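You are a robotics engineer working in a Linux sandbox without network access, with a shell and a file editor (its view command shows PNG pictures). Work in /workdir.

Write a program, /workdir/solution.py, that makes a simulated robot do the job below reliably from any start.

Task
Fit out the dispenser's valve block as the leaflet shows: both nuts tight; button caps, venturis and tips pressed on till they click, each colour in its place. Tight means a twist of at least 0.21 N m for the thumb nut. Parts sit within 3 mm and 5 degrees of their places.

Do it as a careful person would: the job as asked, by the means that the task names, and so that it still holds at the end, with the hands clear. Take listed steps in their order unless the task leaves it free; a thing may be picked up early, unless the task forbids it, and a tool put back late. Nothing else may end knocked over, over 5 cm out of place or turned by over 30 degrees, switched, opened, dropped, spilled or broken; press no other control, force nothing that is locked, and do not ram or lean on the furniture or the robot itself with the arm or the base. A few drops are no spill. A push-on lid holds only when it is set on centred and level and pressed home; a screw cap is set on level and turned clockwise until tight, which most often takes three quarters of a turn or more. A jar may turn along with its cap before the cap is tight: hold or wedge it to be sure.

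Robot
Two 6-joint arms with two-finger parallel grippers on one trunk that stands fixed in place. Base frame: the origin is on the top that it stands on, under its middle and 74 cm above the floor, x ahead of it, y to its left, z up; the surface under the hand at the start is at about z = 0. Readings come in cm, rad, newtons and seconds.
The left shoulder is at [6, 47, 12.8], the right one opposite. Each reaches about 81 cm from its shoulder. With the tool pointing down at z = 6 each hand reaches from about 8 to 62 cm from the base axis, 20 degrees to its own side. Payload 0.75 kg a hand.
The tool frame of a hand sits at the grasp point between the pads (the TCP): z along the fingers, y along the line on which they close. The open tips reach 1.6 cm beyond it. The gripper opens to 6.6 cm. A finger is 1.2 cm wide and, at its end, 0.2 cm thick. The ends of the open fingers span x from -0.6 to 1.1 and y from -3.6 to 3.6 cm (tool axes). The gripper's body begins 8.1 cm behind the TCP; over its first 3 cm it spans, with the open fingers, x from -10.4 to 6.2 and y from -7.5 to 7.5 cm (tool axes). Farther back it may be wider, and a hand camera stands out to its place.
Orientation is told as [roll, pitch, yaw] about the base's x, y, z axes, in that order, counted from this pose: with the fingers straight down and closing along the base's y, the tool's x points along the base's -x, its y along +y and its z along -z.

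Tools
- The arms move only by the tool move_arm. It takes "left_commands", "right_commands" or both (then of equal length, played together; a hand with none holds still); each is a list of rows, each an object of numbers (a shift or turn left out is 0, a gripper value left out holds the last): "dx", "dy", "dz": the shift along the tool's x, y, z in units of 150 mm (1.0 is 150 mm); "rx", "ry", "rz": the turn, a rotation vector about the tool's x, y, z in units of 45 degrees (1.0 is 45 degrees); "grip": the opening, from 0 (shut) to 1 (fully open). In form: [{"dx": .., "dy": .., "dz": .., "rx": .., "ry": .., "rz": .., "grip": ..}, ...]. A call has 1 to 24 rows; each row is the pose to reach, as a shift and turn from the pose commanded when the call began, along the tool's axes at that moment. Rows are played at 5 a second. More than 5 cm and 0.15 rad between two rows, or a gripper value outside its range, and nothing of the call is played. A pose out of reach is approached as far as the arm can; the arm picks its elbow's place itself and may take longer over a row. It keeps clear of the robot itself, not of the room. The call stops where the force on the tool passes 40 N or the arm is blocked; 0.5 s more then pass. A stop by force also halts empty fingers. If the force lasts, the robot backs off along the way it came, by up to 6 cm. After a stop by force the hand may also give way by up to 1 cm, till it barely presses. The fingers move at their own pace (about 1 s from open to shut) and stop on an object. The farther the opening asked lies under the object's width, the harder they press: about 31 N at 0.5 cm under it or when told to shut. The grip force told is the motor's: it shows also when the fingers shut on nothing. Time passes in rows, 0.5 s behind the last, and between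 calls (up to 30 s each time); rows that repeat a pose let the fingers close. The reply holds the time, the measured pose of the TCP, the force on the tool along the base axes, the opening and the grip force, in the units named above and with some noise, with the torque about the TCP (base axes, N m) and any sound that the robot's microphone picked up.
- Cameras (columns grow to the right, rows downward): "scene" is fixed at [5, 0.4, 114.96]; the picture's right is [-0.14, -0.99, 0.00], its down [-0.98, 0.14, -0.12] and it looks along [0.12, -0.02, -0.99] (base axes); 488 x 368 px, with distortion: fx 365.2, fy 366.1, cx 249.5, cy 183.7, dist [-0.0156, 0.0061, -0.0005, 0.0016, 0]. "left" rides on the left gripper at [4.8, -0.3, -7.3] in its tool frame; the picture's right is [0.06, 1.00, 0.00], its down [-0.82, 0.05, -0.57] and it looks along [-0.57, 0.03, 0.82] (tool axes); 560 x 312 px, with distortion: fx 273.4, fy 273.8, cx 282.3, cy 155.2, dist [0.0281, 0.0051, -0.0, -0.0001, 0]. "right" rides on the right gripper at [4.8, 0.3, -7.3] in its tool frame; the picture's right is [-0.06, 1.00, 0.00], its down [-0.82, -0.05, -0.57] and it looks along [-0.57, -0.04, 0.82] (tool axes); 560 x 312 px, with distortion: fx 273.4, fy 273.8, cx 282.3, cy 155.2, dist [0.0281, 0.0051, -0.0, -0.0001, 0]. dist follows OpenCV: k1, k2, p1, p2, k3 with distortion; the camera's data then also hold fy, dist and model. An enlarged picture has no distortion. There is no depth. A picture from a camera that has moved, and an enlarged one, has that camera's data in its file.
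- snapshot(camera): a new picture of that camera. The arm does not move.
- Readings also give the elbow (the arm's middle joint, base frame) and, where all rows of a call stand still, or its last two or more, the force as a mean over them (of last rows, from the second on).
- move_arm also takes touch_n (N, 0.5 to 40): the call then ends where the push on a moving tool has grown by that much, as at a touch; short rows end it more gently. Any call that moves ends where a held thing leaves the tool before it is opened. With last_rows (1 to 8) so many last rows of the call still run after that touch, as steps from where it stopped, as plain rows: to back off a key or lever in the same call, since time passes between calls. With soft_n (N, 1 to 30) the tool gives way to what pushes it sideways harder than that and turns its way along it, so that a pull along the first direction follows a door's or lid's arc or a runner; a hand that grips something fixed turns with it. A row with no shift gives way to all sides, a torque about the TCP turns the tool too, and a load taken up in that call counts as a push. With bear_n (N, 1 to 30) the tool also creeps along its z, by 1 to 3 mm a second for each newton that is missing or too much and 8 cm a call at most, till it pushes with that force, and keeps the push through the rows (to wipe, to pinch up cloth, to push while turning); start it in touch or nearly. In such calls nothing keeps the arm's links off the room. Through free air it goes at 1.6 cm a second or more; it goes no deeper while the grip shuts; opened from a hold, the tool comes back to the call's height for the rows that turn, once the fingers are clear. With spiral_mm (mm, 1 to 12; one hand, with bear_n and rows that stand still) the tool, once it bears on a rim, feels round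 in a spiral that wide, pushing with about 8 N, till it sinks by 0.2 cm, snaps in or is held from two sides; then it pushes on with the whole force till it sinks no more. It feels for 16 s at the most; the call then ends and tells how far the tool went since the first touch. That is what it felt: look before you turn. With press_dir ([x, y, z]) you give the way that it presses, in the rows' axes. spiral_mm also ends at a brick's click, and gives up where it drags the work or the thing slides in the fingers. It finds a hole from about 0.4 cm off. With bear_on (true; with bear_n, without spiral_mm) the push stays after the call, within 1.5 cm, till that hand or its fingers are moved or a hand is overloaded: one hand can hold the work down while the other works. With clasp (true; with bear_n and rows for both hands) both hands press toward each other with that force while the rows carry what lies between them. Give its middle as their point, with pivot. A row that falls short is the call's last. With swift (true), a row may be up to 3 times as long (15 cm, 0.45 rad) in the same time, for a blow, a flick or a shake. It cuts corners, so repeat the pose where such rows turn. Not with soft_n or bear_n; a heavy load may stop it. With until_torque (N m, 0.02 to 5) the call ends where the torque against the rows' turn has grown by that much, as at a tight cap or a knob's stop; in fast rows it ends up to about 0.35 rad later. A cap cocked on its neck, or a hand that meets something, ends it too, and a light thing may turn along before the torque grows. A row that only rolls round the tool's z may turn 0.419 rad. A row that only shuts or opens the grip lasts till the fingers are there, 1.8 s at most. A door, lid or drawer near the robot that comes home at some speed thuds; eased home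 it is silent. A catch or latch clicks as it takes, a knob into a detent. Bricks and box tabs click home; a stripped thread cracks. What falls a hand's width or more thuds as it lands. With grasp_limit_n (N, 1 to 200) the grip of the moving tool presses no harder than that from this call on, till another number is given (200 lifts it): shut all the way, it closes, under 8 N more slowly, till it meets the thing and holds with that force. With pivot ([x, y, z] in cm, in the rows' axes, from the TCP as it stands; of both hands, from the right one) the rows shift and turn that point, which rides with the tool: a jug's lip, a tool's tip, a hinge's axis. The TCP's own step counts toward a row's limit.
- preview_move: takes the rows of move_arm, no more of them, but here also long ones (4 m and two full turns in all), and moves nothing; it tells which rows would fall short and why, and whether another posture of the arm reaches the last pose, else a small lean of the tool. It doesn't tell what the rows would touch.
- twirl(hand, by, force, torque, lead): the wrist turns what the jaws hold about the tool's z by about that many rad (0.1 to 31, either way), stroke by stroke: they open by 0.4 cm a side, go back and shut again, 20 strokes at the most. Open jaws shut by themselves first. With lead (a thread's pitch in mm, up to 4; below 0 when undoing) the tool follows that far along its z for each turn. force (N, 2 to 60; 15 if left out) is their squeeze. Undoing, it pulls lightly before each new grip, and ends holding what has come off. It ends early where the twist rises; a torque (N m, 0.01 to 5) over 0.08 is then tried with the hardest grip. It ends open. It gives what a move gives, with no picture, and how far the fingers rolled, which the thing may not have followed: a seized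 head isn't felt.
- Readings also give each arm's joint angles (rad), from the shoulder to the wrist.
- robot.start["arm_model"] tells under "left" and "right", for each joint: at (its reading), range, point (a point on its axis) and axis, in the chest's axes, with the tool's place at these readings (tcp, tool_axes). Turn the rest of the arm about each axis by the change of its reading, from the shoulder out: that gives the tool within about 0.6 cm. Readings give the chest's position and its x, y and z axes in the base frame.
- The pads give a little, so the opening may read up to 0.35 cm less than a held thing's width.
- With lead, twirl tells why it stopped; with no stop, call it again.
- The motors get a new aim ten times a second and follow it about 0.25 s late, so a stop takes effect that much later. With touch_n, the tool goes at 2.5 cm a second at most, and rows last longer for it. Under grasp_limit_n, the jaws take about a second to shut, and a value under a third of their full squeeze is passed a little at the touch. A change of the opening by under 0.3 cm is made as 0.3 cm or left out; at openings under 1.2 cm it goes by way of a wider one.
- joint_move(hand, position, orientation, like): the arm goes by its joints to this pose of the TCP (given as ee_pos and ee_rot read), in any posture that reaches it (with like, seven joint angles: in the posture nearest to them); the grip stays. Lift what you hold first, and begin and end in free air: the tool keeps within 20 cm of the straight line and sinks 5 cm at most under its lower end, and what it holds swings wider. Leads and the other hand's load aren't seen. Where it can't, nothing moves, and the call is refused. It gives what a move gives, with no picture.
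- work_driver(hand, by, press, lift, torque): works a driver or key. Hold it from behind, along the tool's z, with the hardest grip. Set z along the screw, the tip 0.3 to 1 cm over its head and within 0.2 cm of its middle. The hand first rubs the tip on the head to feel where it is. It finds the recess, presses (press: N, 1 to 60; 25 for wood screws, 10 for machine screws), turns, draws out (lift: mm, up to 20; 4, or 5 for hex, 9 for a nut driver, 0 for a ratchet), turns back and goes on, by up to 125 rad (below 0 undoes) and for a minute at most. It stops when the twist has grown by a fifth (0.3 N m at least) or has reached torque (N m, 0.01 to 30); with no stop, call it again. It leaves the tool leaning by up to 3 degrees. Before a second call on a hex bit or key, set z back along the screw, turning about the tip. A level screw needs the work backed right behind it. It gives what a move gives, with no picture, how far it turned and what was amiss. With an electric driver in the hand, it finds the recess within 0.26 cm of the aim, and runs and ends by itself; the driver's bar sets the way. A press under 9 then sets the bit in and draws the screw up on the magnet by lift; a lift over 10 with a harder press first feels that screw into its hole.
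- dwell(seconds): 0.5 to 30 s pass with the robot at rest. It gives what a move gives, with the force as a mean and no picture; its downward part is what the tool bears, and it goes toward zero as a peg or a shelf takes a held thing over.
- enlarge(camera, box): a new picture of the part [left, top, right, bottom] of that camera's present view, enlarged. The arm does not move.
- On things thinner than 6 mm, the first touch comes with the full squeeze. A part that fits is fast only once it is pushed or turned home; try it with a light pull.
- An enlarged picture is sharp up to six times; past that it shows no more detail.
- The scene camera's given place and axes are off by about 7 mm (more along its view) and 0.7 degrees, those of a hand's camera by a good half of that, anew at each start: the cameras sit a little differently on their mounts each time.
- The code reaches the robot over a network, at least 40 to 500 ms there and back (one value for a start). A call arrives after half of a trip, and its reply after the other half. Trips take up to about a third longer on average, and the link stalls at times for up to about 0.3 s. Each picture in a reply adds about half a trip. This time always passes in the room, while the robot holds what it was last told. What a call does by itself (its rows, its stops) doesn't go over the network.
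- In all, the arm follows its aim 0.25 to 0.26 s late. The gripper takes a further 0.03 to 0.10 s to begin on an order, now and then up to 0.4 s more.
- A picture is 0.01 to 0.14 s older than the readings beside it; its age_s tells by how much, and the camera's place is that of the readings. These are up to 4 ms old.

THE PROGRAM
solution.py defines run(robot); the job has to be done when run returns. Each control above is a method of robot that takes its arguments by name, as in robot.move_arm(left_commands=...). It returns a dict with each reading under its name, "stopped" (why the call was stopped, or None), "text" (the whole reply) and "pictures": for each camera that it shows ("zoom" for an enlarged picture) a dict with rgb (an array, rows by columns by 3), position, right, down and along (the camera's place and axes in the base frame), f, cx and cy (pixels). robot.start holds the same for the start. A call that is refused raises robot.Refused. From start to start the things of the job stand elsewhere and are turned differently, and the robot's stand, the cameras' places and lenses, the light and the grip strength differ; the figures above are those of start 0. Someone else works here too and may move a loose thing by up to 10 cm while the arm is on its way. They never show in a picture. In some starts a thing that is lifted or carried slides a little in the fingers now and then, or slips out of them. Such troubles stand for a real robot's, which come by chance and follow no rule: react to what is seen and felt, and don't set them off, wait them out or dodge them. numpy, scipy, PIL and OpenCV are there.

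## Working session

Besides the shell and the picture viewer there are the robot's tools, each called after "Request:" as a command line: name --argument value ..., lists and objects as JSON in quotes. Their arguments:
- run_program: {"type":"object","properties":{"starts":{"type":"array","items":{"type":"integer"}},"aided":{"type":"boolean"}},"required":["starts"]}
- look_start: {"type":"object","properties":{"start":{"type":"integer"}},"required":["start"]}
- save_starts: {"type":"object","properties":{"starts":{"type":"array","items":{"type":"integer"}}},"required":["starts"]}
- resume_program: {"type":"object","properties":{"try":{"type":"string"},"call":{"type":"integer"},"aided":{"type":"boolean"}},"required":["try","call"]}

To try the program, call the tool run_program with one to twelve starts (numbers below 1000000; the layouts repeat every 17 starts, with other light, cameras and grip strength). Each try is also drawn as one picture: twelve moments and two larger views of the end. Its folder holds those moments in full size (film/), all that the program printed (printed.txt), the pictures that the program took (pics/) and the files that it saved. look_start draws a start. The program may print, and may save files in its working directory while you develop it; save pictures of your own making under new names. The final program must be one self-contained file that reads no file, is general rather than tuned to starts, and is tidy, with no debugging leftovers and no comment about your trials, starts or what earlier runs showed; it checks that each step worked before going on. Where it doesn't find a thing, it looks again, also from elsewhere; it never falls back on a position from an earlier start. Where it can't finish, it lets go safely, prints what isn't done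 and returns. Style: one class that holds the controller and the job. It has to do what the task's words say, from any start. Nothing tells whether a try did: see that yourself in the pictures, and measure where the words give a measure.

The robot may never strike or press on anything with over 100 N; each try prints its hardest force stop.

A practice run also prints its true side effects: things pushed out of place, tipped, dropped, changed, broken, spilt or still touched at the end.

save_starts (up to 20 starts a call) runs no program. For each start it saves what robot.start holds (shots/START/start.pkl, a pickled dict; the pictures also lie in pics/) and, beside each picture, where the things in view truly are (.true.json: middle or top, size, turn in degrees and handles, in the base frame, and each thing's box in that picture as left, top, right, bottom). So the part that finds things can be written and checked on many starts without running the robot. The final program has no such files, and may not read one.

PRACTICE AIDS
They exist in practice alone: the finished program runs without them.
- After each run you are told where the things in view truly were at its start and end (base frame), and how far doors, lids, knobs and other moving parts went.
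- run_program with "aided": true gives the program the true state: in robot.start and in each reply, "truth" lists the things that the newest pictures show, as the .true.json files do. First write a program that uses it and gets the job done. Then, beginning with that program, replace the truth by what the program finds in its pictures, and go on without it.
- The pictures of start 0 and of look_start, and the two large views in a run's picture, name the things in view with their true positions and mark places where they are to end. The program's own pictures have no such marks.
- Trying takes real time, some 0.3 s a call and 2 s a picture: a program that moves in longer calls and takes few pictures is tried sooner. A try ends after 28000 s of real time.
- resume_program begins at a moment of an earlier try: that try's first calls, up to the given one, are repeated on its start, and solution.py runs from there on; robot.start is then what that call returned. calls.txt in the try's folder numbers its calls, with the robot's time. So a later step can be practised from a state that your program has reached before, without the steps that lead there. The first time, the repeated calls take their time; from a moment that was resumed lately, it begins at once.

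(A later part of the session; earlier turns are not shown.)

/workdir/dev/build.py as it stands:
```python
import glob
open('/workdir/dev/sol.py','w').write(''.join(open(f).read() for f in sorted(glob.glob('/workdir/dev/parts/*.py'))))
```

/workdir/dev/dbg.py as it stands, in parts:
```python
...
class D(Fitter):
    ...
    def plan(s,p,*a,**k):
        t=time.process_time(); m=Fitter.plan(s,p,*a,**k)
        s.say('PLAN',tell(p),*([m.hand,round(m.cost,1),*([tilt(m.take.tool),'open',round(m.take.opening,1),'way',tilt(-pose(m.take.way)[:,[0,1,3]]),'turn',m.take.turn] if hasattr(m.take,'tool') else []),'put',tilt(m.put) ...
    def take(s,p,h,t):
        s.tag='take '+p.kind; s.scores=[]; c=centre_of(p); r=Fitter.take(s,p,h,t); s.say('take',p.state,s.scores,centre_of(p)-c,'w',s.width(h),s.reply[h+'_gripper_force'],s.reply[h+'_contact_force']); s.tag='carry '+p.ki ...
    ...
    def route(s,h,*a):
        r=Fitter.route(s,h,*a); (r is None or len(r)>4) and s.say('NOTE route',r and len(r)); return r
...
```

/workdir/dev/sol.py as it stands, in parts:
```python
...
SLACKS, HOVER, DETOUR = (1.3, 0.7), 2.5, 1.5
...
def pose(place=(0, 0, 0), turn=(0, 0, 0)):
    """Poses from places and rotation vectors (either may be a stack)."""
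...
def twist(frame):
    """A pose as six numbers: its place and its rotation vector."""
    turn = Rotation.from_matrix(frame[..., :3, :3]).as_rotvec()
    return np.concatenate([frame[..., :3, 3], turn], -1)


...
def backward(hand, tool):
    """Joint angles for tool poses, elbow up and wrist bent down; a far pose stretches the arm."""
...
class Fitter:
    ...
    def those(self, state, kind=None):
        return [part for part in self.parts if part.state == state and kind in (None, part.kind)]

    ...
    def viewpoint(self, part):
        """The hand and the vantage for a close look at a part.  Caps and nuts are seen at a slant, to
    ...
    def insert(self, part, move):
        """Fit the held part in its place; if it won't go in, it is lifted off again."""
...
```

```bash
cd /workdir; cat dev/parts/60_hands.py dev/parts/70_job.py dev/parts/90_tail.py; cat dev/dbg.py
```

```text
    # ---------------------------------------------------------------- handling

    def holding(self, hand):
        """Whether the fingers still stand as far apart as the held part is wide."""
        return self.held[hand] is not None and abs(self.width(hand) - self.held[hand].span + 0.12) < 0.4

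    def take(self, part, hand, take):
        """Pick a part up, unless it has gone from where it was seen."""
        tool, back, tips = take.tool, pose(HOVER * take.way), [(0, 0, 1)]
        self.make_way(hand)
        if not self.travel(hand, back @ tool, True, take.opening):
            return
        part.examined = False
        self.tried[hand].append(tool)
        seen = self.settle(self.close_ups(hand, part, part.frame), part, part.frame)
        if seen.count > 20 and (seen.score < 0.45 or norm(middle(part.kind, seen.frame) - centre_of(part)) > 0.6):
            return
        if seen.score > 0.65:
            tool, part.frame = seen.frame @ inverse(part.frame) @ tool, seen.frame
        if self.room(tool, take.opening, self.obstacles(part), most=1.0) < 0.4 and take.way[2] < 1:
            self.nudge(hand, back @ tool, tips, 0.1)
        if self.glide(hand, tool) and (self.tool(hand) - tool)[2, 3] < 0.5:
            self.nudge(hand, tool, tips, 0.1)
            if self.miss(hand, tool, tips) < 0.25:
                self.grip(hand, 0)
                part.state, part.span, self.held[hand] = 'held', take.span, part
                part.in_hand = inverse(self.tool(hand)) @ turned(part.kind, part.frame, take.turn)
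        if self.holding(hand):
            self.tried[hand].pop()
        else:
            part.state, self.held[hand] = 'loose', None
            self.grip(hand, take.opening)
        self.glide(hand, back @ tool, 0.6, False)

    def let_go(self, hand, opening, state):
        """Take the push off the held part, open the fingers and lift them clear."""
        part, self.held[hand] = self.held[hand], None
        self.follow(hand, [self.joints(hand)], False)
        part.state, part.frame = state, self.tool(hand) @ part.in_hand
        self.grip(hand, opening)
        self.glide(hand, lifted(self.tool(hand), 4.0 if part.kind == 'venturi' else 3.0), 0.5)

    @staticmethod
    def aligned(part, tool, goal):
        """The tool pose next to this one that puts the held part on its goal."""
        if part.kind == 'plate':
            return goal @ inverse(part.in_hand)
        now = tool @ part.in_hand
        turn = Rotation.align_vectors([goal[:3, 2]], [now[:3, 2]])[0].as_rotvec()
        return pose(goal[:3, 3], turn) @ pose(-now[:3, 3]) @ tool

    def still_fits(self, part, move):
        """Whether the part lies in the fingers near enough to how the move was planned."""
        change = twist(inverse(move.put) @ self.aligned(part, move.put, move.goal))
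        return norm(change[:3]) < 0.6 and norm(change[3:]) < (0.05 if part.kind == 'nut' else 0.1)

    def put_down(self, part, move):
        """Set the held part on the table, and look whether it stays so."""
        hand = move.hand
        if not self.travel(hand, lifted(move.put, 1.0), True):
            return
        if self.look_in_hand(hand) and not self.still_fits(part, move):
            return
        tool = self.aligned(part, move.put, move.goal)
        if self.glide(hand, lifted(tool, -0.1), 0.1) and self.holding(hand):
            self.let_go(hand, part.span + SLACKS[0], 'loose')
            rested = tool @ part.in_hand if part.kind == 'nut' else move.goal
            part.frame = pose(centre_of(part) - middle(part.kind, rested)) @ rested
            seen = self.settle(self.close_ups(hand, part, part.frame), part, part.frame)
            part.examined, part.setbacks = seen.score > 0.65, 0
            part.frame = seen.frame if part.examined else part.frame

    def line_up(self, part, move, shift):
        """Bring the held part just over its seat; gives the tool pose that would seat it."""
        hand, above, tool = move.hand, ENTRY[part.kind] + 0.3, None
        for _ in range(3):
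            shots = self.holding(hand) and self.look_in_hand(hand)
            if not shots or not self.still_fits(part, move):
                return None
            goal = pose(shift) @ self.block_here(shots[0]) @ inverse(self.block) @ move.goal
            tool = self.aligned(part, move.put, goal)
            points = apply(part.in_hand, [(0, y, 0) for _, y in STUDS] if part.kind == 'plate' else [(0, 0, 0)])
            if self.miss(hand, lifted(tool, above), points) < 0.085:
                break
            self.glide(hand, lifted(tool, above))
            self.nudge(hand, lifted(tool, above), points, 0.07)
        return tool

    def height(self, hand, tool):
        """How far the held part is above where this tool pose would have it."""
        return ((self.tool(hand) - tool) @ self.held[hand].in_hand)[2, 3]

    def beyond(self, hand, tool, force):
        """How far past a tool pose the soft joints have to aim to press the held part down with a force."""
        point = (tool @ self.held[hand].in_hand)[:3, 3]
        return 1.4 * GIVE * torques(hand, backward(hand, tool), point, (0, 0, -force))

    def push(self, hand, tool, force):
        return self.play(hand, [self.at_rest(hand, backward(hand, tool)) + self.beyond(hand, tool, force)] * 3)

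    def stir(self, hand, tool):
        """Move the held part round in a small spiral under a light push, so that it slips off a rim."""
        angles = np.arange(20) * np.pi / 4
        spiral = np.linspace(0.15, 0.4, 20)[:, None] * np.c_[np.cos(angles), np.sin(angles), 0 * angles]
        path = backward(hand, pose(np.vstack([spiral, (0, 0, 0)])) @ tool)
        return self.follow(hand, path + self.beyond(hand, tool, 3))

    def enter(self, part, hand, tool):
        """Lower the held part into its seat and press it home; False if it doesn't go."""
        rest = THREAD if part.kind == 'nut' else 0.0
        snaps, tool, entry = self.snaps, lifted(tool, rest), ENTRY[part.kind] - rest
        if not self.glide(hand, lifted(tool, max(entry - 0.9, -0.15)), 0.15):
            return False
        for _ in range(2):
            if self.height(hand, tool) > entry - 0.42 and not self.stir(hand, lifted(tool, entry - 0.3)):
                return False
        if self.height(hand, tool) > entry - 0.3 or entry > 1.2 and not self.glide(hand, tool, 0.15):
            return False
        if part.kind not in SNAPPING:
            return self.push(hand, tool, 4) and self.height(hand, tool) < 0.35
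        for force in (6, 10, 14, 18, 22, 26):
            if self.snaps > snaps or not self.push(hand, tool, force):
                break
        return self.snaps > snaps

    def insert(self, part, move):
        """Fit the held part in its place; if it won't go in, it is lifted off again."""
        hand, above = move.hand, ENTRY[part.kind] + 0.6
        if not self.travel(hand, lifted(move.put, above), True):
            return
        shift = 0.1 * circle(1, 0, 3)[part.setbacks % 3] * (part.setbacks > 1)
        tool = self.line_up(part, move, shift)
        if tool is not None and self.enter(part, hand, tool) and (self.holding(hand) or part.kind in SNAPPING):
            if part.kind == 'nut':
                self.screw_down(hand)
            else:
                self.let_go(hand, part.span + SLACKS[part.kind != 'plate'], 'seated')
            self.confirm(part, move)
        else:
            part.setbacks += 1
            if tool is not None:
                self.glide(hand, lifted(tool, above), 0.3)

    def on_seat(self, hand, part, seat):
        """The pose in which a part shows on or over its seat."""
        shots = self.close_ups(hand, part, seat)
        seat = self.block_here(shots[0]) @ inverse(self.block) @ seat
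        spread = (0.1, 0.1, 0.5, 0.03, 0.03, 0.3 if part.kind == 'nut' else 0.01)
        fits = [self.fit(shots, FORMS[part.kind], lifted(seat, rise) @ spin(2, turn), spread,
                         others=self.occluders(part))
                for rise in (0, 0.6) for turn in ((0, 0.26, -0.26) if part.kind == 'nut' else (0,))]
        found = max(fits, key=lambda found: found.score)
        found.rise = apply(inverse(seat) @ found.frame, skin(part.kind) * (1, 1, 0))[:, 2].max()
        return found

    def confirm(self, part, move):
        """Look whether a part that was let go sits in its place."""
        found = self.on_seat(move.hand, part, move.goal)
        if part.state == 'seated' and (found.score > 0.45 and found.rise < 0.45 or part.kind in SNAPPING):
            part.frame = move.goal
            self.done.add((part.kind, move.place))
        else:
            part.state, part.frame, part.examined = 'loose', found.frame, False

    def screw_down(self, hand):
        """Turn the nut that sits on its stud till it is tight, and lift the open hand off it.  A nut
        that turns on and on has not taken the thread."""
        part, tight = self.held[hand], False
        for _ in range(3):
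            stopped = self.call('twirl', hand=hand, by=25.2, force=15, torque=TIGHT, lead=PITCH)['stopped']
            tight = 'torque asked for' in (stopped or '')
            if stopped:
                break
        self.lose_aim(hand)
        self.let_go(hand, part.span + SLACKS[0], 'seated' if tight else 'loose')

    # ---------------------------------------------------------------- the job

    def carry(self, part, move):
        """Bring the part that was just taken to its goal, planning anew when it slides or won't go in."""
        hand = move.hand
        for _ in range(8):
            if not self.holding(hand) or move is None:
                break
            (self.put_down if move.place is None else self.insert)(part, move)
            if self.holding(hand):
                move = self.plan(part, move.place is not None and part.setbacks < 4)
        if self.holding(hand):
            self.set_aside(hand)
        elif self.held[hand]:
            part.state, self.held[hand] = 'gone', None
            self.survey(place=self.tool(hand)[:3, 3], radius=15)

    def set_aside(self, hand):
        """Lower whatever the hand holds onto a free place, just as it lies in the fingers."""
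        part, tool = self.held[hand], self.tool(hand)
        for place in self.free_places(self.obstacles(), tool[:3, 3]):
            points = apply(tool, np.vstack([self.carried(hand), hand_points(self.width(hand))[0]]))
            down = pose(np.r_[(place - tool[:3, 3])[:2], -points[:, 2].min()]) @ tool
            if np.isfinite(self.strain(hand, down)) and self.travel(hand, lifted(down, 2)):
                self.glide(hand, down, 0.15)
                break
        self.let_go(hand, part.span + SLACKS[0], 'loose')

    def move_on(self, part, seating=True):
        """Look at a part closely or, if that is done, move it once; False if there is no way to."""
        if not part.examined:
            self.examine(part)
            return True
        move = self.plan(part, seating)
        if move:
            self.take(part, move.hand, move.take)
            self.carry(part, move)
        return move is not None

    def shift_away(self, part):
        """Move a part that is in the way, or will be hard to get at, to a free place."""
        place = centre_of(part)
        for _ in range(6):
            if part.state != 'loose' or norm(centre_of(part) - place) > 3 or not self.move_on(part, False):
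                break
        return part.state != 'loose' or norm(centre_of(part) - place) > 3

    def make_room(self, part):
        """Move away a loose neighbour that keeps the fingers from a part."""
        others = [other for other in self.those('loose') if other is not part and other.kind != 'plate'
                  and gaps(centre_of(other), bodies([part]), 9.0) < 8 and self.open_places(other.kind, other.colour)]
        return any(self.shift_away(other) for other in sorted(
            others, key=lambda other: norm(centre_of(other) - centre_of(part))))

    def clear_ahead(self, kind):
        """Move away the parts of later steps that the parts of this step would shut in."""
        fitted = bodies(new_part(kind, None, self.seat(kind, place)) for place in self.open_places(kind))
        for part in self.those('loose'):
            if (part.kind != kind and part.state == 'loose' and self.open_places(part.kind, part.colour)
                    and gaps(centre_of(part), fitted, 15.0) < 14):
                fixed = self.scenery() + [crate(frame, BOARD_BODY) for frame in self.boards]
                if self.within_reach(part, fixed) and not self.within_reach(part, fixed + fitted):
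                    self.shift_away(part)

    def fit_out(self, kind):
        """Do one step of the leaflet; False if it couldn't be finished."""
        searches, stuck = [(32, 0.1), (24, 0.4), (19, 0.15)], []
        self.clear_ahead(kind)
        for _ in range(16 * len(COLOURS[kind]) + 12):
            if not self.open_places(kind):
                return True
            parts = [part for part in self.those('loose', kind) if self.open_places(kind, part.colour)
                     and not any(part is other for other in stuck)]
            if parts:
                part = max(parts, key=lambda part: part.merit + part.examined)
                stuck += [] if self.move_on(part) else [part]
            elif any(self.make_room(part) for part in stuck if part.state == 'loose'):
                stuck = []
            elif searches:
                self.survey(*searches.pop(0))
                stuck = []
            else:
                break
        return not self.open_places(kind)

    def work(self):
        """Find the block, learn the arms, find the parts, and fit them in the leaflet's order."""
        if self.locate_block() and self.learn('right') and self.learn('left'):
            self.survey()
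            all(self.fit_out(kind) for kind in COLOURS)
        for hand in SIDE:
            self.make_way(OTHER[hand])
        left = [f'{len(self.open_places(kind))} x {kind}' for kind in COLOURS if self.open_places(kind)]
        print('Not fitted: ' + ', '.join(left) if left else 'The valve block is fitted out.')

def run(robot):
    Fitter(robot).work()
import sys,pickle,time,copy,traceback
sys.path.insert(0,'/workdir/dev')
from sol import *
np.set_printoptions(linewidth=200,suppress=True,precision=2)
def slim(sh):
    d=SimpleNamespace(**{k:v for k,v in vars(sh).items() if k in ('hand','f','width','centre','reading','truth','time','tag','tool','camera','call')})
    d.jpg=cv2.imencode('.jpg',sh.rgb[...,::-1],[cv2.IMWRITE_JPEG_QUALITY,97,cv2.IMWRITE_JPEG_SAMPLING_FACTOR,cv2.IMWRITE_JPEG_SAMPLING_FACTOR_444])[1]; return d
def tell(p): return f"{p.kind}/{p.colour}{centre_of(p).round(1)}{'L%.0f'%np.degrees(np.arctan2(p.frame[1,2],p.frame[0,2])) if lies(p.frame) else '^v'[int(p.frame[2,2]<0)]}:{p.merit:.2f}"
def tilt(T): return round(float(np.degrees(np.arccos(np.clip(-T[2,2],-1,1)))))
class D(Fitter):
    def __init__(s,robot,state=None):
        s.log=[]; s.shots=[]; s.tag=''; s.t0=time.time(); s.calls=0; s.out=open('log.txt','w'); s.last=None
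        if state is None: Fitter.__init__(s,robot)
        else:
            Fitter.__init__(s,SimpleNamespace(start=pickle.load(open('/workdir/shots/0/start.pkl','rb'))))
            s.__dict__.update(pickle.load(open(state,'rb')) if isinstance(state,str) else state); s.robot=robot; s.reply={**s.reply,**robot.start}
    def say(s,*a): print(f"[{s.calls} {s.reply['time']:.0f}]",*a,file=s.out,flush=True)
    def call(s,name,**k):
        r=Fitter.call(s,name,**k)
        if 'refused' in (r['stopped'] or ''): s.say('REFUSED',name,r['stopped']); return r
        s.calls+=1
        if name not in('enlarge','preview_move'):
            s.log.append(dict(call=s.calls,name=name,tag=s.tag,args={a:b for a,b in k.items() if 'commands' not in a},reply={a:b for a,b in r.items() if a not in('pictures','truth','arm_model')}))
            L=[l for l in r['text'].splitlines() if not l.startswith(('left_','right_','chest','time')) and 'joints allow' not in l and 'stops so far' not in l]
            if r.get('stopped') or L: s.say('TEXT',name,r.get('stopped'),' / '.join(L)[:400])
        return r
    def state(s): return {k:v for k,v in vars(s).items() if k not in('robot','log','shots','t0','out')}
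    def checkpoint(s,name=None):
        d=s.state(); d['reply']={k:v for k,v in d['reply'].items() if k!='pictures'}
        pickle.dump(d,open(f'cp{s.calls}.pkl','wb')); name and s.say('checkpoint',name,'real',round(time.time()-s.t0))
    def play(s,hand,c,*a,**k):
        q0=s.joints(hand)-s.offset[hand]
        ok=Fitter.play(s,hand,c,*a,**k); s.log[-1].update(hand=hand,commands=np.array(c),q0=q0,q=s.joints(hand)-s.offset[hand])
        return ok
    def shoot(s,hand,*a,**k):
        sh=Fitter.shoot(s,hand,*a,**k); sh.truth=s.reply.get('truth'); sh.time=s.reply['time']; sh.tag=s.tag; sh.call=s.calls
        s.shots.append(slim(sh)); return sh
    def dump(s,name='D.pkl'):
        pickle.dump(SimpleNamespace(**{k:v for k,v in vars(s).items() if k not in('robot','out')}),open(name,'wb'))
    def fit(s,*a,**k):
        s.last=Fitter.fit(s,*a,**k); s.scores=getattr(s,'scores',[])[-40:]+[round(float(s.last.score),2)]; return s.last
    def survey(s,*a,**k):
        s.tag='survey'; s.say('SURVEY',a,k); r=Fitter.survey(s,*a,**k); s.say('surveyed',len(s.boards),s.leaflet is not None,len(s.those('loose'))); return r
    def fit_out(s,kind):
        s.say('STEP',kind); s.checkpoint(kind); r=Fitter.fit_out(s,kind); s.say('STEP END',kind,r); return r
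    def move_on(s,p,*a):
        if not p.examined: s.checkpoint()
        return Fitter.move_on(s,p,*a)
    def shift_away(s,p): s.say('SHIFT',tell(p)); return Fitter.shift_away(s,p)
    def set_aside(s,h): s.say('SET ASIDE'); return Fitter.set_aside(s,h)
    def enter(s,p,h,T): r=Fitter.enter(s,p,h,T); s.say('enter',r,round(s.height(h,T),2)); return r
    def stir(s,h,T):
        a=s.height(h,T); r=Fitter.stir(s,h,T); s.say(f' STIR {a:.2f}->',((s.tool(h)-T)@s.held[h].in_hand)[:3,3],s.reply[h+'_contact_force']); return r
    def on_seat(s,*a): r=Fitter.on_seat(s,*a); s.say(' on seat',round(r.score,2),r.count,round(r.rise,2)); return r
    def learn(s,h):
        s.tag='cal'; r=Fitter.learn(s,h); s.say('learn',h,r,len(s.sightings),s.offset[h]*57.3,twist(s.block)); return r
    def revise(s,shots):
        old=s.those('loose'); Fitter.revise(s,shots); new=s.those('loose')
        s.say('revise','-',[tell(p) for p in old if p.state!='loose'],'+',[tell(p) for p in new if not any(p is q for q in old)])
    def identify(s,shots,p,*a):
        s.scores=[]; c=centre_of(p); r=Fitter.identify(s,shots,p,*a); s.say(' identify',r,tell(p),centre_of(p)-c,sorted(s.scores)[::-1][:1]+sorted(set(np.round(s.scores,1).tolist()))[::-1][1:3]); return r
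    def examine(s,p):
        s.tag='examine '+p.kind; s.say('EXAMINE',tell(p)); return Fitter.examine(s,p)
    def plan(s,p,*a,**k):
        t=time.process_time(); m=Fitter.plan(s,p,*a,**k)
        s.say('PLAN',tell(p),*([m.hand,round(m.cost,1),*([tilt(m.take.tool),'open',round(m.take.opening,1),'way',tilt(-pose(m.take.way)[:,[0,1,3]]),'turn',m.take.turn] if hasattr(m.take,'tool') else []),'put',tilt(m.put),m.goal[:3,3],m.goal[:3,2],m.place] if m else ['NONE']),f'{time.process_time()-t:.1f}s'); return m
    def take(s,p,h,t):
        s.tag='take '+p.kind; s.scores=[]; c=centre_of(p); r=Fitter.take(s,p,h,t); s.say('take',p.state,s.scores,centre_of(p)-c,'w',s.width(h),s.reply[h+'_gripper_force'],s.reply[h+'_contact_force']); s.tag='carry '+p.kind; return r
    def travel(s,h,T,*a,**k):
        r=Fitter.travel(s,h,T,*a,**k); r or s.say('NOTE travel failed',h,T[:3,3],s.tool(h)[:3,3]); return r
    def route(s,h,*a):
        r=Fitter.route(s,h,*a); (r is None or len(r)>4) and s.say('NOTE route',r and len(r)); return r
    def put_down(s,p,m):
        r=Fitter.put_down(s,p,m); s.say('put',p.state,p.examined,s.scores[-1:],centre_of(p)-middle(p.kind,m.goal)); return r
    def look_in_hand(s,h):
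        p=s.held[h]; old=p.in_hand; s.scores=[]; r=Fitter.look_in_hand(s,h)
        s.say(' in hand',s.scores,middle(p.kind,p.in_hand)-middle(p.kind,old),twist(p.in_hand@inverse(old))[3:]*57,'w',s.width(h)); return r
    def block_here(s,sh):
        b=Fitter.block_here(s,sh); d=b@inverse(s.block); s.say(' block',s.scores[-1],s.last.count,(d@sh.tool-sh.tool)[:3,3],twist(d)[3:]*57); return b
    def nudge(s,h,T,P,w):
        n=s.calls; m=s.miss(h,T,P); Fitter.nudge(s,h,T,P,w); s.calls>n and s.say(f' nudge {m:.2f}->{s.miss(h,T,P):.2f} in',s.calls-n)
    def push(s,h,T,F):
        r=Fitter.push(s,h,T,F); s.say(f' push {F}',((s.tool(h)-T)@s.held[h].in_hand)[:3,3] if s.held[h] else None,s.reply[h+'_contact_force'],s.width(h)); return r
    def let_go(s,h,*a):
        f=s.reply[h+'_contact_force']; p=s.held[h]; Fitter.let_go(s,h,*a); s.say(' let go',f,p.frame[:3,3],p.frame[:3,2]*57)
    def truth(s,name): return [(t['centre'],t['yaw'],t['tilt'],*[(k,v) for k,v in t.items() if k not in('name','centre','yaw','tilt','size','box','foot_top_z')]) for t in s.reply.get('truth',[]) if name in t['name']]
def full(robot,state=None,cls=D):
    s=cls(robot,state)
    try:
        if state is None: s.work()
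        else:
            s.locate_block=s.learn=lambda *a:True; real=s.survey
            def skip(): del s.survey,s.locate_block,s.learn
            s.survey=skip; s.work()
    except Exception: s.say(traceback.format_exc()); print('CRASH')
    finally: s.say('END real',round(time.time()-s.t0),sorted(s.done)); s.dump()
```

```bash
cd /workdir; python dev/build.py; cat dev/tools.py | head -80; ls runs | tail -8; ls runs/026_start8 runs/026_start15 | head -120; cat tmp/lay.py
```

```text
import sys,pickle,glob,time,json
sys.path.insert(0,'/workdir/dev')
from sol import *
np.set_printoptions(linewidth=200,suppress=True,precision=3)
def sheet(ims,cols,name='/workdir/tmp/a.png',size=None,labels=None):
    size=size or (ims[0].shape[1],ims[0].shape[0]); ims=[cv2.resize(np.ascontiguousarray(i),size,interpolation=cv2.INTER_AREA if i.shape[1]>size[0] else cv2.INTER_CUBIC) for i in ims]
    for k,i in enumerate(ims):
        if labels: cv2.putText(i,str(labels[k]),(3,14),0,0.45,(0,0,0),3); cv2.putText(i,str(labels[k]),(3,14),0,0.45,(255,255,0),1)
    ims+=[ims[0]*0]*(-len(ims)%cols)
    cv2.imwrite(name,np.vstack([np.hstack(ims[i:i+cols]) for i in range(0,len(ims),cols)])[...,::-1])
def load(p): return pickle.load(open(sorted(glob.glob('/workdir/runs/'+p))[-1],'rb'))
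def bare(offset=None,mount=None):
    s=Fitter.__new__(Fitter); s.offset=offset or {h:np.zeros(6) for h in SIDE}; s.mount=mount; s.sightings=[]; s.parts=[]; s.fixtures=[]; return s
def overlay(shot,items,z=1,mask=True):
    im=cv2.resize(shot.rgb,None,fx=z,fy=z,interpolation=cv2.INTER_CUBIC).copy()
    if mask: cv2.drawContours(im,[((c+.5)*z).astype(int) for c in cv2.findContours(shot.free.astype(np.uint8),cv2.RETR_LIST,cv2.CHAIN_APPROX_NONE)[0]],-1,(255,0,255),1)
    for form,T in items:
        for u in Fitter.edges(shot,form,T)[1]:
            u=((u+.5)*z-.5).round().astype(int); im[u[1]:u[1]+1+(z>1),u[0]:u[0]+1+(z>1)]=(0,255,0)
    return im
def revive(p):
    d=load(p); s=Fitter.__new__(Fitter); s.__dict__.update(vars(d)); return s
def mosaic(s,shots,level=0,corner=(-10,-75),size=(475,750),cell=0.2):
    best=np.zeros(size[::-1]); out=np.zeros(size[::-1]+(3,),np.uint8); X,Y=np.meshgrid(np.arange(size[0])*cell+corner[0],np.arange(size[1])*cell+corner[1])
    for sh in shots:
        s.develop(sh); e=sh.camera[:3,3]; w=(s.from_above(sh,sh.free,corner,size,cell,level)>0.99)*e[2]/np.sqrt((X-e[0])**2+(Y-e[1])**2+e[2]**2)
        m=w>best; best[m]=w[m]; out[m]=s.from_above(sh,sh.rgb,corner,size,cell,level)[m]
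    return np.ascontiguousarray(out.transpose(1,0,2)[::-1,::-1])
def crop(sh,u,r): return cv2.getRectSubPix(sh.rgb,(2*r,2*r),tuple(map(float,u)))
def closeups(sts=(0,2,3,6,7,11,15)):
    C={}
    for st in sts:
        s=revive(f'014_start{st}/D.pkl')
        for sh in s.shots:
            if isinstance(sh.tag,tuple) and sh.f>400:
                s.develop(sh); C.setdefault(sh.tag[0],[]).append((st,sh,project(sh,sh.tag[1][None])[0]))
    return C
def parfit(s,make,par,items,free,scales=(4,3,2,1.5,1,1),spread=(1,1,.5,.05,.05,.05),verbose=True):
    """items: list of [shots, frame, others]; joint GN over shared params and per-item poses."""
    par=dict(par)
    for sc in scales:
        form=make(par); H=np.eye(len(free))*4; g=np.zeros(len(free)); scs=[]
        for it in items:
            f=s.fit(it[0],form,it[1],spread,scales=(sc,sc),others=it[2]); it[1]=f.frame; scs.append(f.score); rows=[]
            for sh in it[0]:
                P,U,N=s.edges(sh,form,f.frame,it[2])
                if not len(P): continue
                eye=apply(inverse(f.frame),[sh.camera[:3,3]])[0]; step=5*norm(eye)/sh.f
                L=apply(f.frame,outline(form,eye,step)[0]); idx=np.argmin(norm(P[:,None]-L[None]),1)
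                cols=[]
                for k in free:
                    L2=outline(make({**par,k:par[k]+1e-6}),eye,step)[0]
                    if len(L2)!=len(L): cols.append(0*idx); continue
                    cols.append(((project(sh,apply(f.frame,L2)[idx])-U)*N).sum(1)/1e-6)
                for j in range(6):
                    d=np.zeros(6); d[j]=1e-6; A=pose(f.frame[:3,3]); cols.append(((project(sh,apply(A@pose(d[:3],d[3:])@inverse(A),P))-U)*N).sum(1)/1e-6)
                o,w=s.nearest_edge(sh,U,N,sc); rows.append(np.c_[np.transpose(cols),o,w/(1+(o/sc)**2)**2])
            if not rows: continue
            R=np.vstack(rows); J,o,w=R[:,:-2],R[:,-2],R[:,-1]; A=J.T@(J*w[:,None]); b=J.T@(w*o); n=len(free)
            K=A[:n,n:]@np.linalg.inv(A[n:,n:]+np.diag(1/np.square(spread))); H+=A[:n,:n]-K@A[n:,:n]; g+=b[:n]-K@b[n:]
        for k,d in zip(free,np.linalg.solve(H,g)): par[k]+=float(d)
    if verbose: print({k:round(v,3) for k,v in par.items()},'score',np.round(np.percentile(scs,[0,50,100]),2))
    return par
def recal(s):
    s.sightings=[]
    for sh in s.shots:
        if sh.tag=='cal':
            s.develop(sh); f=s.fit([sh],BLOCK,s.block,(3,3,3,.1,.1,.1),scales=(3,2,1.5,1,1))
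            if f.score>.65: s.note(sh,f)
    s.calibrate()
    for sh in s.shots: s.develop(sh)
    return s
_load=load
def load(p):
    d=_load(p)
    for sh in getattr(d,'shots',[]):
        if hasattr(sh,'jpg'): sh.rgb=np.ascontiguousarray(cv2.imdecode(sh.jpg,1)[...,::-1])
    return d
def show(p,lo,hi,cols=4,size=(420,234),every=1):
    s=revive(p+'/D.pkl') if isinstance(p,str) else p
021_start0
022_start0
023_start0
024_start0
025_start0
026_start15
026_start7
026_start8
runs/026_start15:
D.pkl
calls.txt
cp118.pkl
cp145.pkl
cp169.pkl
cp193.pkl
cp230.pkl
cp260.pkl
cp286.pkl
cp356.pkl
cp448.pkl
cp492.pkl
cp535.pkl
cp566.pkl
cp594.pkl
cp642.pkl
cp695.pkl
cp717.pkl
cp744.pkl
cp787.pkl
cp811.pkl
cp864.pkl
cp916.pkl
film
film.png
log.txt
pics
printed.txt
solution.py

runs/026_start8:
D.pkl
calls.txt
cp1008.pkl
cp1041.pkl
cp1088.pkl
cp1091.pkl
cp1154.pkl
cp1160.pkl
cp1163.pkl
cp1167.pkl
cp1171.pkl
cp1263.pkl
cp182.pkl
cp210.pkl
cp233.pkl
cp260.pkl
cp328.pkl
cp357.pkl
cp382.pkl
cp413.pkl
cp424.pkl
cp428.pkl
cp439.pkl
cp442.pkl
cp451.pkl
cp455.pkl
cp463.pkl
cp468.pkl
cp481.pkl
cp486.pkl
cp498.pkl
cp548.pkl
cp577.pkl
cp608.pkl
cp635.pkl
cp660.pkl
cp664.pkl
cp670.pkl
cp679.pkl
cp687.pkl
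cp695.pkl
cp703.pkl
cp711.pkl
cp719.pkl
cp726.pkl
cp733.pkl
cp739.pkl
cp758.pkl
cp767.pkl
cp774.pkl
cp799.pkl
cp808.pkl
cp815.pkl
cp818.pkl
cp825.pkl
cp833.pkl
cp842.pkl
cp862.pkl
cp890.pkl
cp967.pkl
cp972.pkl
cp990.pkl
film
film.png
log.txt
pics
printed.txt
solution.py
import sys; sys.path.insert(0,'/workdir/dev')
from tools import *
def layout(n):
    T={}
    for f in glob.glob(f'/workdir/shots/{n}/pics/*.true.json'):
        d=json.load(open(f)); d=d if isinstance(d,list) else d.get('things',d)
        for t in d: T[(t['name'],tuple(t['centre']))]=t
    return list(T.values())
if __name__=='__main__':
    import collections
    for n in range(17):
        L=layout(n); print(n,len(L),dict(collections.Counter(t['name'].split()[-1] for t in L)))
    print(L[0]); print([t for t in L if 'block' in t['name']])
```

```bash
cd /workdir; cat > tmp/p8.py <<'E'
import sys,io; sys.path.insert(0,'/workdir/dev')
from dbg import *
import os; os.chdir('/workdir/tmp')
def state(p):
    s=D(SimpleNamespace(start={}),'/workdir/runs/'+p); s.out=sys.stdout; return s
if __name__=='__main__':
  for p in sys.argv[1:]:
    s=state(p); print('=====',p,twist(s.block))
    for part in s.those('loose'):
        m=s.plan(part)
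        if m:
            h=m.hand; s.reply[h+'_width']=6.6
            t=time.process_time(); r=s.route(h,backward(h,pose(HOVER*m.take.way)@m.take.tool),m.take.opening)
            v=s.viewpoint(part)
            print('      route',r and len(r),'view',v[0],round(time.process_time()-t,1))
E
python tmp/p8.py 026_start8/cp182.pkl 026_start15/cp118.pkl 2>&1 | cut -c1-200
```

```text
===== 026_start8/cp182.pkl [21.45 -6.4   4.03  0.    0.    0.  ]
[182 318] PLAN plate/slate[ 32.8 -10.9   1.8]^:1.00 right 0.3 7 open 6.6 way 0 turn 0 put 7 [22.75 -6.39  6.91] [0. 0. 1.] 0 0.0s
      route 4 view right 0.0
[182 318] PLAN cap/green[ 40.9 -25.1   0.9]^:0.92 right 0.3 7 open 3.9 way 0 turn 0 put 7 [21.43 -3.1   7.95] [0. 0. 1.] 1 0.1s
      route 4 view right 0.1
[182 318] PLAN tip/purple[ 37.6 -35.6   0.8]L165:0.89 right 3.4 0 open 2.8 way 0 turn 0 put 0 [ 48.   -34.5    0.75] [-0. -1.  0.] None 0.3s
      route 4 view right 0.0
[182 318] PLAN tip/teal[ 12.7 -24.    0.8]L150:0.86 right 7.5 0 open 4.3 way 0 turn 0 put 15 [ 46.94 -34.94   0.75] [ 0.71 -0.71  0.  ] None 0.3s
      route 4 view right 0.0
[182 318] PLAN tip/pink[ 39.2 -39.8   0.8]L-120:0.86 right 3.3 0 open 2.8 way 0 turn 0 put 0 [ 48.   -34.5    0.75] [-0. -1.  0.] None 0.3s
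      route 4 view right 0.0
[182 318] PLAN venturi/black[44.2 43.4  1.1]L30:0.85 left 1.8 52 open 3.6 way 0 turn 0 put 38 [17.78  3.49  4.13] [0. 0. 1.] 0 0.1s
      route 4 view left 0.2
[182 318] PLAN cap/red[ 24.2 -26.9   0.9]^:0.84 right 0.2 7 open 3.9 way 0 turn 0 put 7 [21.46 -9.7   7.95] [0. 0. 1.] 2 0.1s
      route 4 view right 0.1
[182 318] PLAN strainer/pale[21.4 44.   1.4]^:0.83 left 0.3 15 open 3.6 way 0 turn 0 put 15 [24.1   3.51  4.11] [0. 0. 1.] 0 0.1s
      route 4 view left 0.0
[182 318] PLAN venturi/black[ 2.1 25.6  1.1]L-150:0.83 left 5.1 30 open 3.6 way 0 turn 0 put 30 [40.02 24.02  1.13] [0.71 0.71 0.  ] None 0.3s
      route 4 view left 0.0
[182 318] PLAN nut/black[ 38.5 -47.8   0.8]^:0.82 right 0.4 0 open 4.0 way 0 turn 0 put 0 [ 22.8  -21.01   7.71] [0. 0. 1.] 1 0.1s
      route 4 view right 0.0
[182 318] PLAN strainer/pale[31.  10.6  1.4]^:0.78 left 0.2 7 open 3.6 way 0 turn 0 put 7 [24.1   3.51  4.11] [0. 0. 1.] 0 0.1s
      route 4 view left 0.0
[182 318] PLAN cap/yellow[ 14.  -36.1   0.9]^:0.78 right 3.2 30 open 3.9 way 0 turn 0 put 30 [ 21.48 -16.3    7.95] [0. 0. 1.] 3 0.1s
      route 4 view right 0.0
[182 318] PLAN tip/orange[ 20.4 -29.3   0.8]L-165:0.78 right 8.0 0 open 4.3 way 0 turn 0 put 30 [39.5  10.    0.75] [-1.  0.  0.] None 0.3s
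      route 4 view right 0.0
[182 318] PLAN venturi/black[39.6 16.9  1.1]L-15:0.77 left 3.3 8 open 3.6 way 0 turn 0 put 8 [42.   34.8   1.13] [-0. -1.  0.] None 0.3s
      route 4 view left 0.0
[182 318] PLAN venturi/black[16.1 31.5  1.1]L-75:0.77 left 3.3 8 open 3.6 way 0 turn 0 put 8 [40.02 24.02  1.13] [0.71 0.71 0.  ] None 0.2s
      route 4 view left 0.0
[182 318] PLAN nut/black[ 21.  -51.9   0.8]^:0.77 right 6.3 30 open 4.0 way 0 turn 0 put 30 [ 48. -36.   0.] [0. 0. 1.] None 0.1s
      route 4 view right 0.1
[182 318] PLAN strainer/pale[ 8.  10.8  1.4]^:0.77 left 1.1 22 open 3.6 way 0 turn 0 put 22 [24.1   3.51  4.11] [0. 0. 1.] 0 0.1s
      route 4 view left 0.0
[182 318] PLAN cap/blue[ 31.6 -43.8   3.1]L-135:0.77 right 3.6 23 open 3.9 way 0 turn 0 put 23 [38.    9.12  1.3 ] [0. 1. 0.] None 0.4s
      route 4 view right 0.0
[182 318] PLAN nut/black[ 21.  -51.3   2.6]^:0.63 right 2.0 0 open 4.0 way 0 turn 0 put 0 [ 22.8  -21.01   7.71] [0. 0. 1.] 1 0.1s
      route 4 view right 0.0
[182 318] PLAN nut/black[ 38.1 -46.8   2.6]^:0.53 right 0.1 0 open 4.0 way 0 turn 0 put 0 [ 22.8  -21.01   7.71] [0. 0. 1.] 1 0.1s
      route 4 view right 0.0
[182 318] PLAN venturi/black[26.9 -3.4  1.1]L120:0.47 NONE 0.3s
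[182 318] PLAN strainer/pale[ 6.4 11.8  1.1]L-45:0.45 left 8.7 33 open 3.6 way 40 turn 0 put 30 [52.   22.65  1.15] [0. 1. 0.] None 0.3s
      route 4 view left 0.2
===== 026_start15/cp118.pkl [30.35 -1.35  4.    0.    0.    0.01]
[118 225] PLAN plate/slate[42.8 -0.1  1.8]^:1.00 left 0.2 8 open 6.6 way 0 turn 0 put 8 [31.65 -1.34  6.88] [0. 0. 1.] 0 0.0s
      route 4 view right 0.0
[118 225] PLAN cap/red[ 39.8 -32.5   2.7]^:0.93 right 0.1 0 open 3.9 way 0 turn 0 put 0 [30.37 -4.65  7.92] [0. 0. 1.] 2 0.1s
      route 4 view right 0.0
[118 225] PLAN tip/purple[ 26.  -31.7   0.8]L-30:0.88 right 4.8 0 open 2.8 way 0 turn 0 put 0 [ 18.94 -26.94   0.75] [ 0.71 -0.71  0.  ] None 0.2s
      route 4 view right 0.0
[118 225] PLAN tip/pink[ 49.9 -28.2   0.8]L-45:0.87 right 1.7 52 open 2.8 way 0 turn 0 put 38 [ 23.49 -11.3    4.11] [0. 0. 1.] 3 0.1s
      route 4 view right 0.0
[118 225] PLAN tip/teal[ 47.7 -22.1   0.8]L-45:0.86 right 1.7 52 open 2.8 way 0 turn 0 put 38 [23.44 -4.7   4.11] [0. 0. 1.] 2 0.1s
      route 4 view right 0.0
[118 225] PLAN tip/orange[ 42.4 -48.8   0.8]L90:0.85 right 3.6 8 open 2.8 way 0 turn 0 put 8 [ 14.94 -20.94   0.75] [ 0.71 -0.71  0.  ] None 0.2s
      route 4 view right 0.0
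[118 225] PLAN venturi/black[14.6 24.4  1.1]L-60:0.84 left 3.7 15 open 3.6 way 0 turn 0 put 15 [ 9.2  22.    1.13] [1. 0. 0.] None 0.2s
      route 4 view left 0.0
[118 225] PLAN cap/blue[ 25.2 -20.6   0.9]^:0.84 right 0.8 15 open 3.9 way 0 turn 0 put 15 [30.28  8.55  7.92] [0. 0. 1.] 0 0.1s
      route 4 view right 0.0
[118 225] PLAN nut/black[ 39.1 -20.1   0.8]^:0.84 right 0.0 0 open 4.0 way 0 turn 0 put 0 [ 31.75 -15.96   7.68] [0. 0. 1.] 1 0.1s
      route 4 view right 0.0
[118 225] PLAN strainer/pale[29.3 47.6  1.4]^:0.83 left 0.1 0 open 3.6 way 0 turn 0 put 0 [32.97  8.57  4.08] [0. 0. 1.] 0 0.1s
      route 4 view left 0.0
[118 225] PLAN strainer/pale[15.5 36.4  1.4]^:0.83 left 1.2 30 open 3.6 way 0 turn 0 put 30 [32.97  8.57  4.08] [0. 0. 1.] 0 0.1s
      route 4 view left 0.0
[118 225] PLAN strainer/pale[45.5 30.9  1.4]^:0.83 left 0.1 0 open 3.6 way 0 turn 0 put 0 [32.97  8.57  4.08] [0. 0. 1.] 0 0.1s
      route 4 view left 0.0
[118 225] PLAN strainer/pale[40.9 48.6  1.4]^:0.80 left 0.1 0 open 3.6 way 0 turn 0 put 0 [32.97  8.57  4.08] [0. 0. 1.] 0 0.1s
      route 4 view left 0.0
[118 225] PLAN nut/black[ 33.  -49.2   0.8]^:0.79 right 0.1 0 open 4.0 way 0 turn 0 put 0 [ 31.75 -15.96   7.68] [0. 0. 1.] 1 0.1s
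      route 4 view right 0.0
[118 225] PLAN venturi/black[51.  33.7  1.1]L90:0.79 left 1.7 52 open 3.6 way 0 turn 0 put 38 [26.65  8.52  4.1 ] [0. 0. 1.] 0 0.1s
      route 4 view left 0.0
[118 225] PLAN venturi/black[19.5 16.7  1.1]L-90:0.77 left 8.3 0 open 6.6 way 0 turn 0 put 30 [ 12.02 -10.02   1.13] [ 0.71 -0.71  0.  ] None 0.2s
      route 4 view left 0.0
[118 225] PLAN cap/green[ 36.8 -10.4   0.9]^:0.77 right 0.2 15 open 3.9 way 0 turn 0 put 15 [30.33  1.95  7.92] [0. 0. 1.] 1 0.1s
      route 4 view right 0.0
[118 225] PLAN venturi/black[35.5 42.6  1.1]L0:0.77 left 8.1 0 open 6.6 way 0 turn 0 put 30 [ 12.02 -10.02   1.13] [ 0.71 -0.71  0.  ] None 0.2s
      route 4 view left 0.0
[118 225] PLAN cap/yellow[ 32.3 -31.3   3.1]L-60:0.68 right 1.7 52 open 3.9 way 0 turn 0 put 38 [ 30.42 -11.25   7.92] [0. 0. 1.] 3 0.1s
      route 4 view right 0.0
[118 225] PLAN strainer/pale[41.5 50.4  1.1]L-90:0.52 left 7.5 7 open 3.6 way 40 turn 0 put 17 [14.    6.65  1.15] [0. 1. 0.] None 0.3s
      route 4 view left 0.0
[118 225] PLAN strainer/pale[15.2 38.1  1.1]L-75:0.50 left 6.5 45 open 3.6 way 0 turn 0 put 45 [14.  8.  0.] [0. 0. 1.] None 0.3s
      route 4 view left 0.0
[118 225] PLAN nut/black[ 69.6 -62.6   1.4]L90:0.47 right 7.9 30 open 2.8 way 0 turn 0 put 0 [ 15.47 -21.47   1.35] [ 0.71 -0.71  0.  ] None 0.2s
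      route 4 view right 0.0
```

Request:
run_program --starts '[15,8]' --aided true

```text
start 15: the program ran to its end; ended at 4141 s after 2265 calls; force stops 0; side effects: none; picture: runs/027_start15/film.png
truly, at the start (base frame, cm): inlet strainer middle [46.1, 31.0, 1.4], turned -72.0 degrees; inlet strainer middle [41.5, 48.6, 1.4], turned -16.0 degrees; inlet strainer middle [16.0, 36.3, 1.4], turned -163.0 degrees; inlet strainer middle [29.9, 47.7, 1.4], turned -11.0 degrees; retaining plate middle [43.3, -0.3, 1.8], turned -83.0 degrees; venturi middle [36.1, 42.4, 1.2], turned -174.0 degrees; metering tip middle [42.5, -49.3, 0.7], turned 3.0 degrees; button cap middle [25.6, -21.0, 0.9], turned -112.0 degrees; venturi middle [15.1, 24.4, 1.2], turned 31.0 degrees; metering tip middle [26.2, -31.7, 0.7], turned -125.0 degrees; button cap middle [37.3, -10.5, 0.9], turned 95.0 degrees; venturi middle [19.9, 16.9, 1.2], turned 83.0 degrees; metering tip middle [48.0, -22.4, 0.7], turned -137.0 degrees; button cap middle [40.1, -32.8, 2.7], turned -87.0 degrees; venturi middle [51.4, 33.4, 1.2], turned -82.0 degrees; button cap middle [32.3, -31.2, 2.7], turned -68.0 degrees
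truly, at the end (base frame, cm): inlet strainer middle [33.5, 8.4, 5.5], turned 30.0 degrees; retaining plate middle [32.1, -1.6, 7.3], turned -90.0 degrees; venturi middle [36.1, 42.4, 1.2], turned -174.0 degrees; metering tip middle [42.5, -49.3, 0.7], turned 3.0 degrees; button cap middle [25.6, -21.0, 0.9], turned -112.0 degrees; venturi middle [15.1, 24.4, 1.2], turned 31.0 degrees; metering tip middle [26.2, -31.7, 0.7], turned -125.0 degrees; button cap middle [37.3, -10.5, 0.9], turned 95.0 degrees; venturi middle [19.9, 16.9, 1.2], turned 83.0 degrees; metering tip middle [48.0, -22.4, 0.7], turned -137.0 degrees; button cap middle [40.1, -32.8, 2.7], turned -87.0 degrees; venturi middle [51.4, 33.4, 1.2], turned -82.0 degrees; metering tip middle [50.2, -28.7, 0.8], turned 51.0 degrees; button cap middle [32.3, -31.2, 2.7], turned -68.0 degrees; thumb nut middle [46.3, -14.4, 0.8], turned 112.0 degrees; thumb nut middle [32.1, -16.1, 8.8], turned -68.0 degrees
Not fitted: 2 x nut, 4 x cap, 4 x venturi, 4 x tip

start 8: the program ran to its end; ended at 1662 s after 923 calls; force stops 0; side effects: none; picture: runs/027_start8/film.png
truly, at the start (base frame, cm): inlet strainer middle [21.2, 44.0, 1.4], turned 48.0 degrees; inlet strainer middle [7.6, 11.0, 1.4], turned -123.0 degrees; inlet strainer middle [30.5, 10.4, 1.4], turned -151.0 degrees; retaining plate middle [32.2, -11.2, 1.8], turned -85.0 degrees; venturi middle [15.6, 31.6, 1.2], turned 101.0 degrees; metering tip middle [19.6, -29.3, 0.7], turned -75.0 degrees; button cap middle [30.8, -44.2, 2.7], turned -23.0 degrees; venturi middle [44.0, 43.3, 1.2], turned -154.0 degrees; metering tip middle [36.6, -35.9, 0.8], turned -107.0 degrees; button cap middle [40.2, -25.3,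 0.9], turned 3.0 degrees; venturi middle [39.0, 16.6, 1.2], turned -99.0 degrees; metering tip middle [12.0, -23.9, 0.8], turned 65.0 degrees; button cap middle [23.6, -27.1, 0.9], turned -13.0 degrees; venturi middle [1.6, 25.6, 1.2], turned 34.0 degrees; metering tip middle [38.4, -40.2, 0.8], turned -13.0 degrees; button cap middle [13.3, -36.3, 0.9], turned 157.0 degrees
truly, at the end (base frame, cm): retaining plate middle [22.1, -6.6, 7.3], turned -90.0 degrees; venturi middle [17.2, -3.2, 6.9], turned 106.0 degrees; metering tip middle [13.9, 3.4, 5.6], turned -33.0 degrees; button cap middle [20.8, 3.4, 8.8], turned -8.0 degrees; venturi middle [17.2, -16.4, 6.9], turned 120.0 degrees; metering tip middle [13.9, -3.2, 5.6], turned -66.0 degrees; button cap middle [20.8, -3.2, 8.8], turned -147.0 degrees; venturi middle [17.2, 3.4, 6.9], turned 175.0 degrees; metering tip middle [13.9, -9.8, 5.7], turned 101.0 degrees; button cap middle [20.8, -9.8, 8.8], turned -12.0 degrees; venturi middle [17.2, -9.8, 6.9], turned 138.0 degrees; metering tip middle [13.9, -16.4, 5.7], turned -150.0 degrees; button cap middle [20.8, -16.4, 8.8], turned 142.0 degrees; thumb nut middle [22.1, -21.1, 8.4], turned 176.0 degrees; thumb nut middle [22.1, 8.1, 8.4], turned 5.0 degrees; tip board middle [25.7, -40.4, 0.9], turned -90.0 degrees
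The valve block is fitted out.
```

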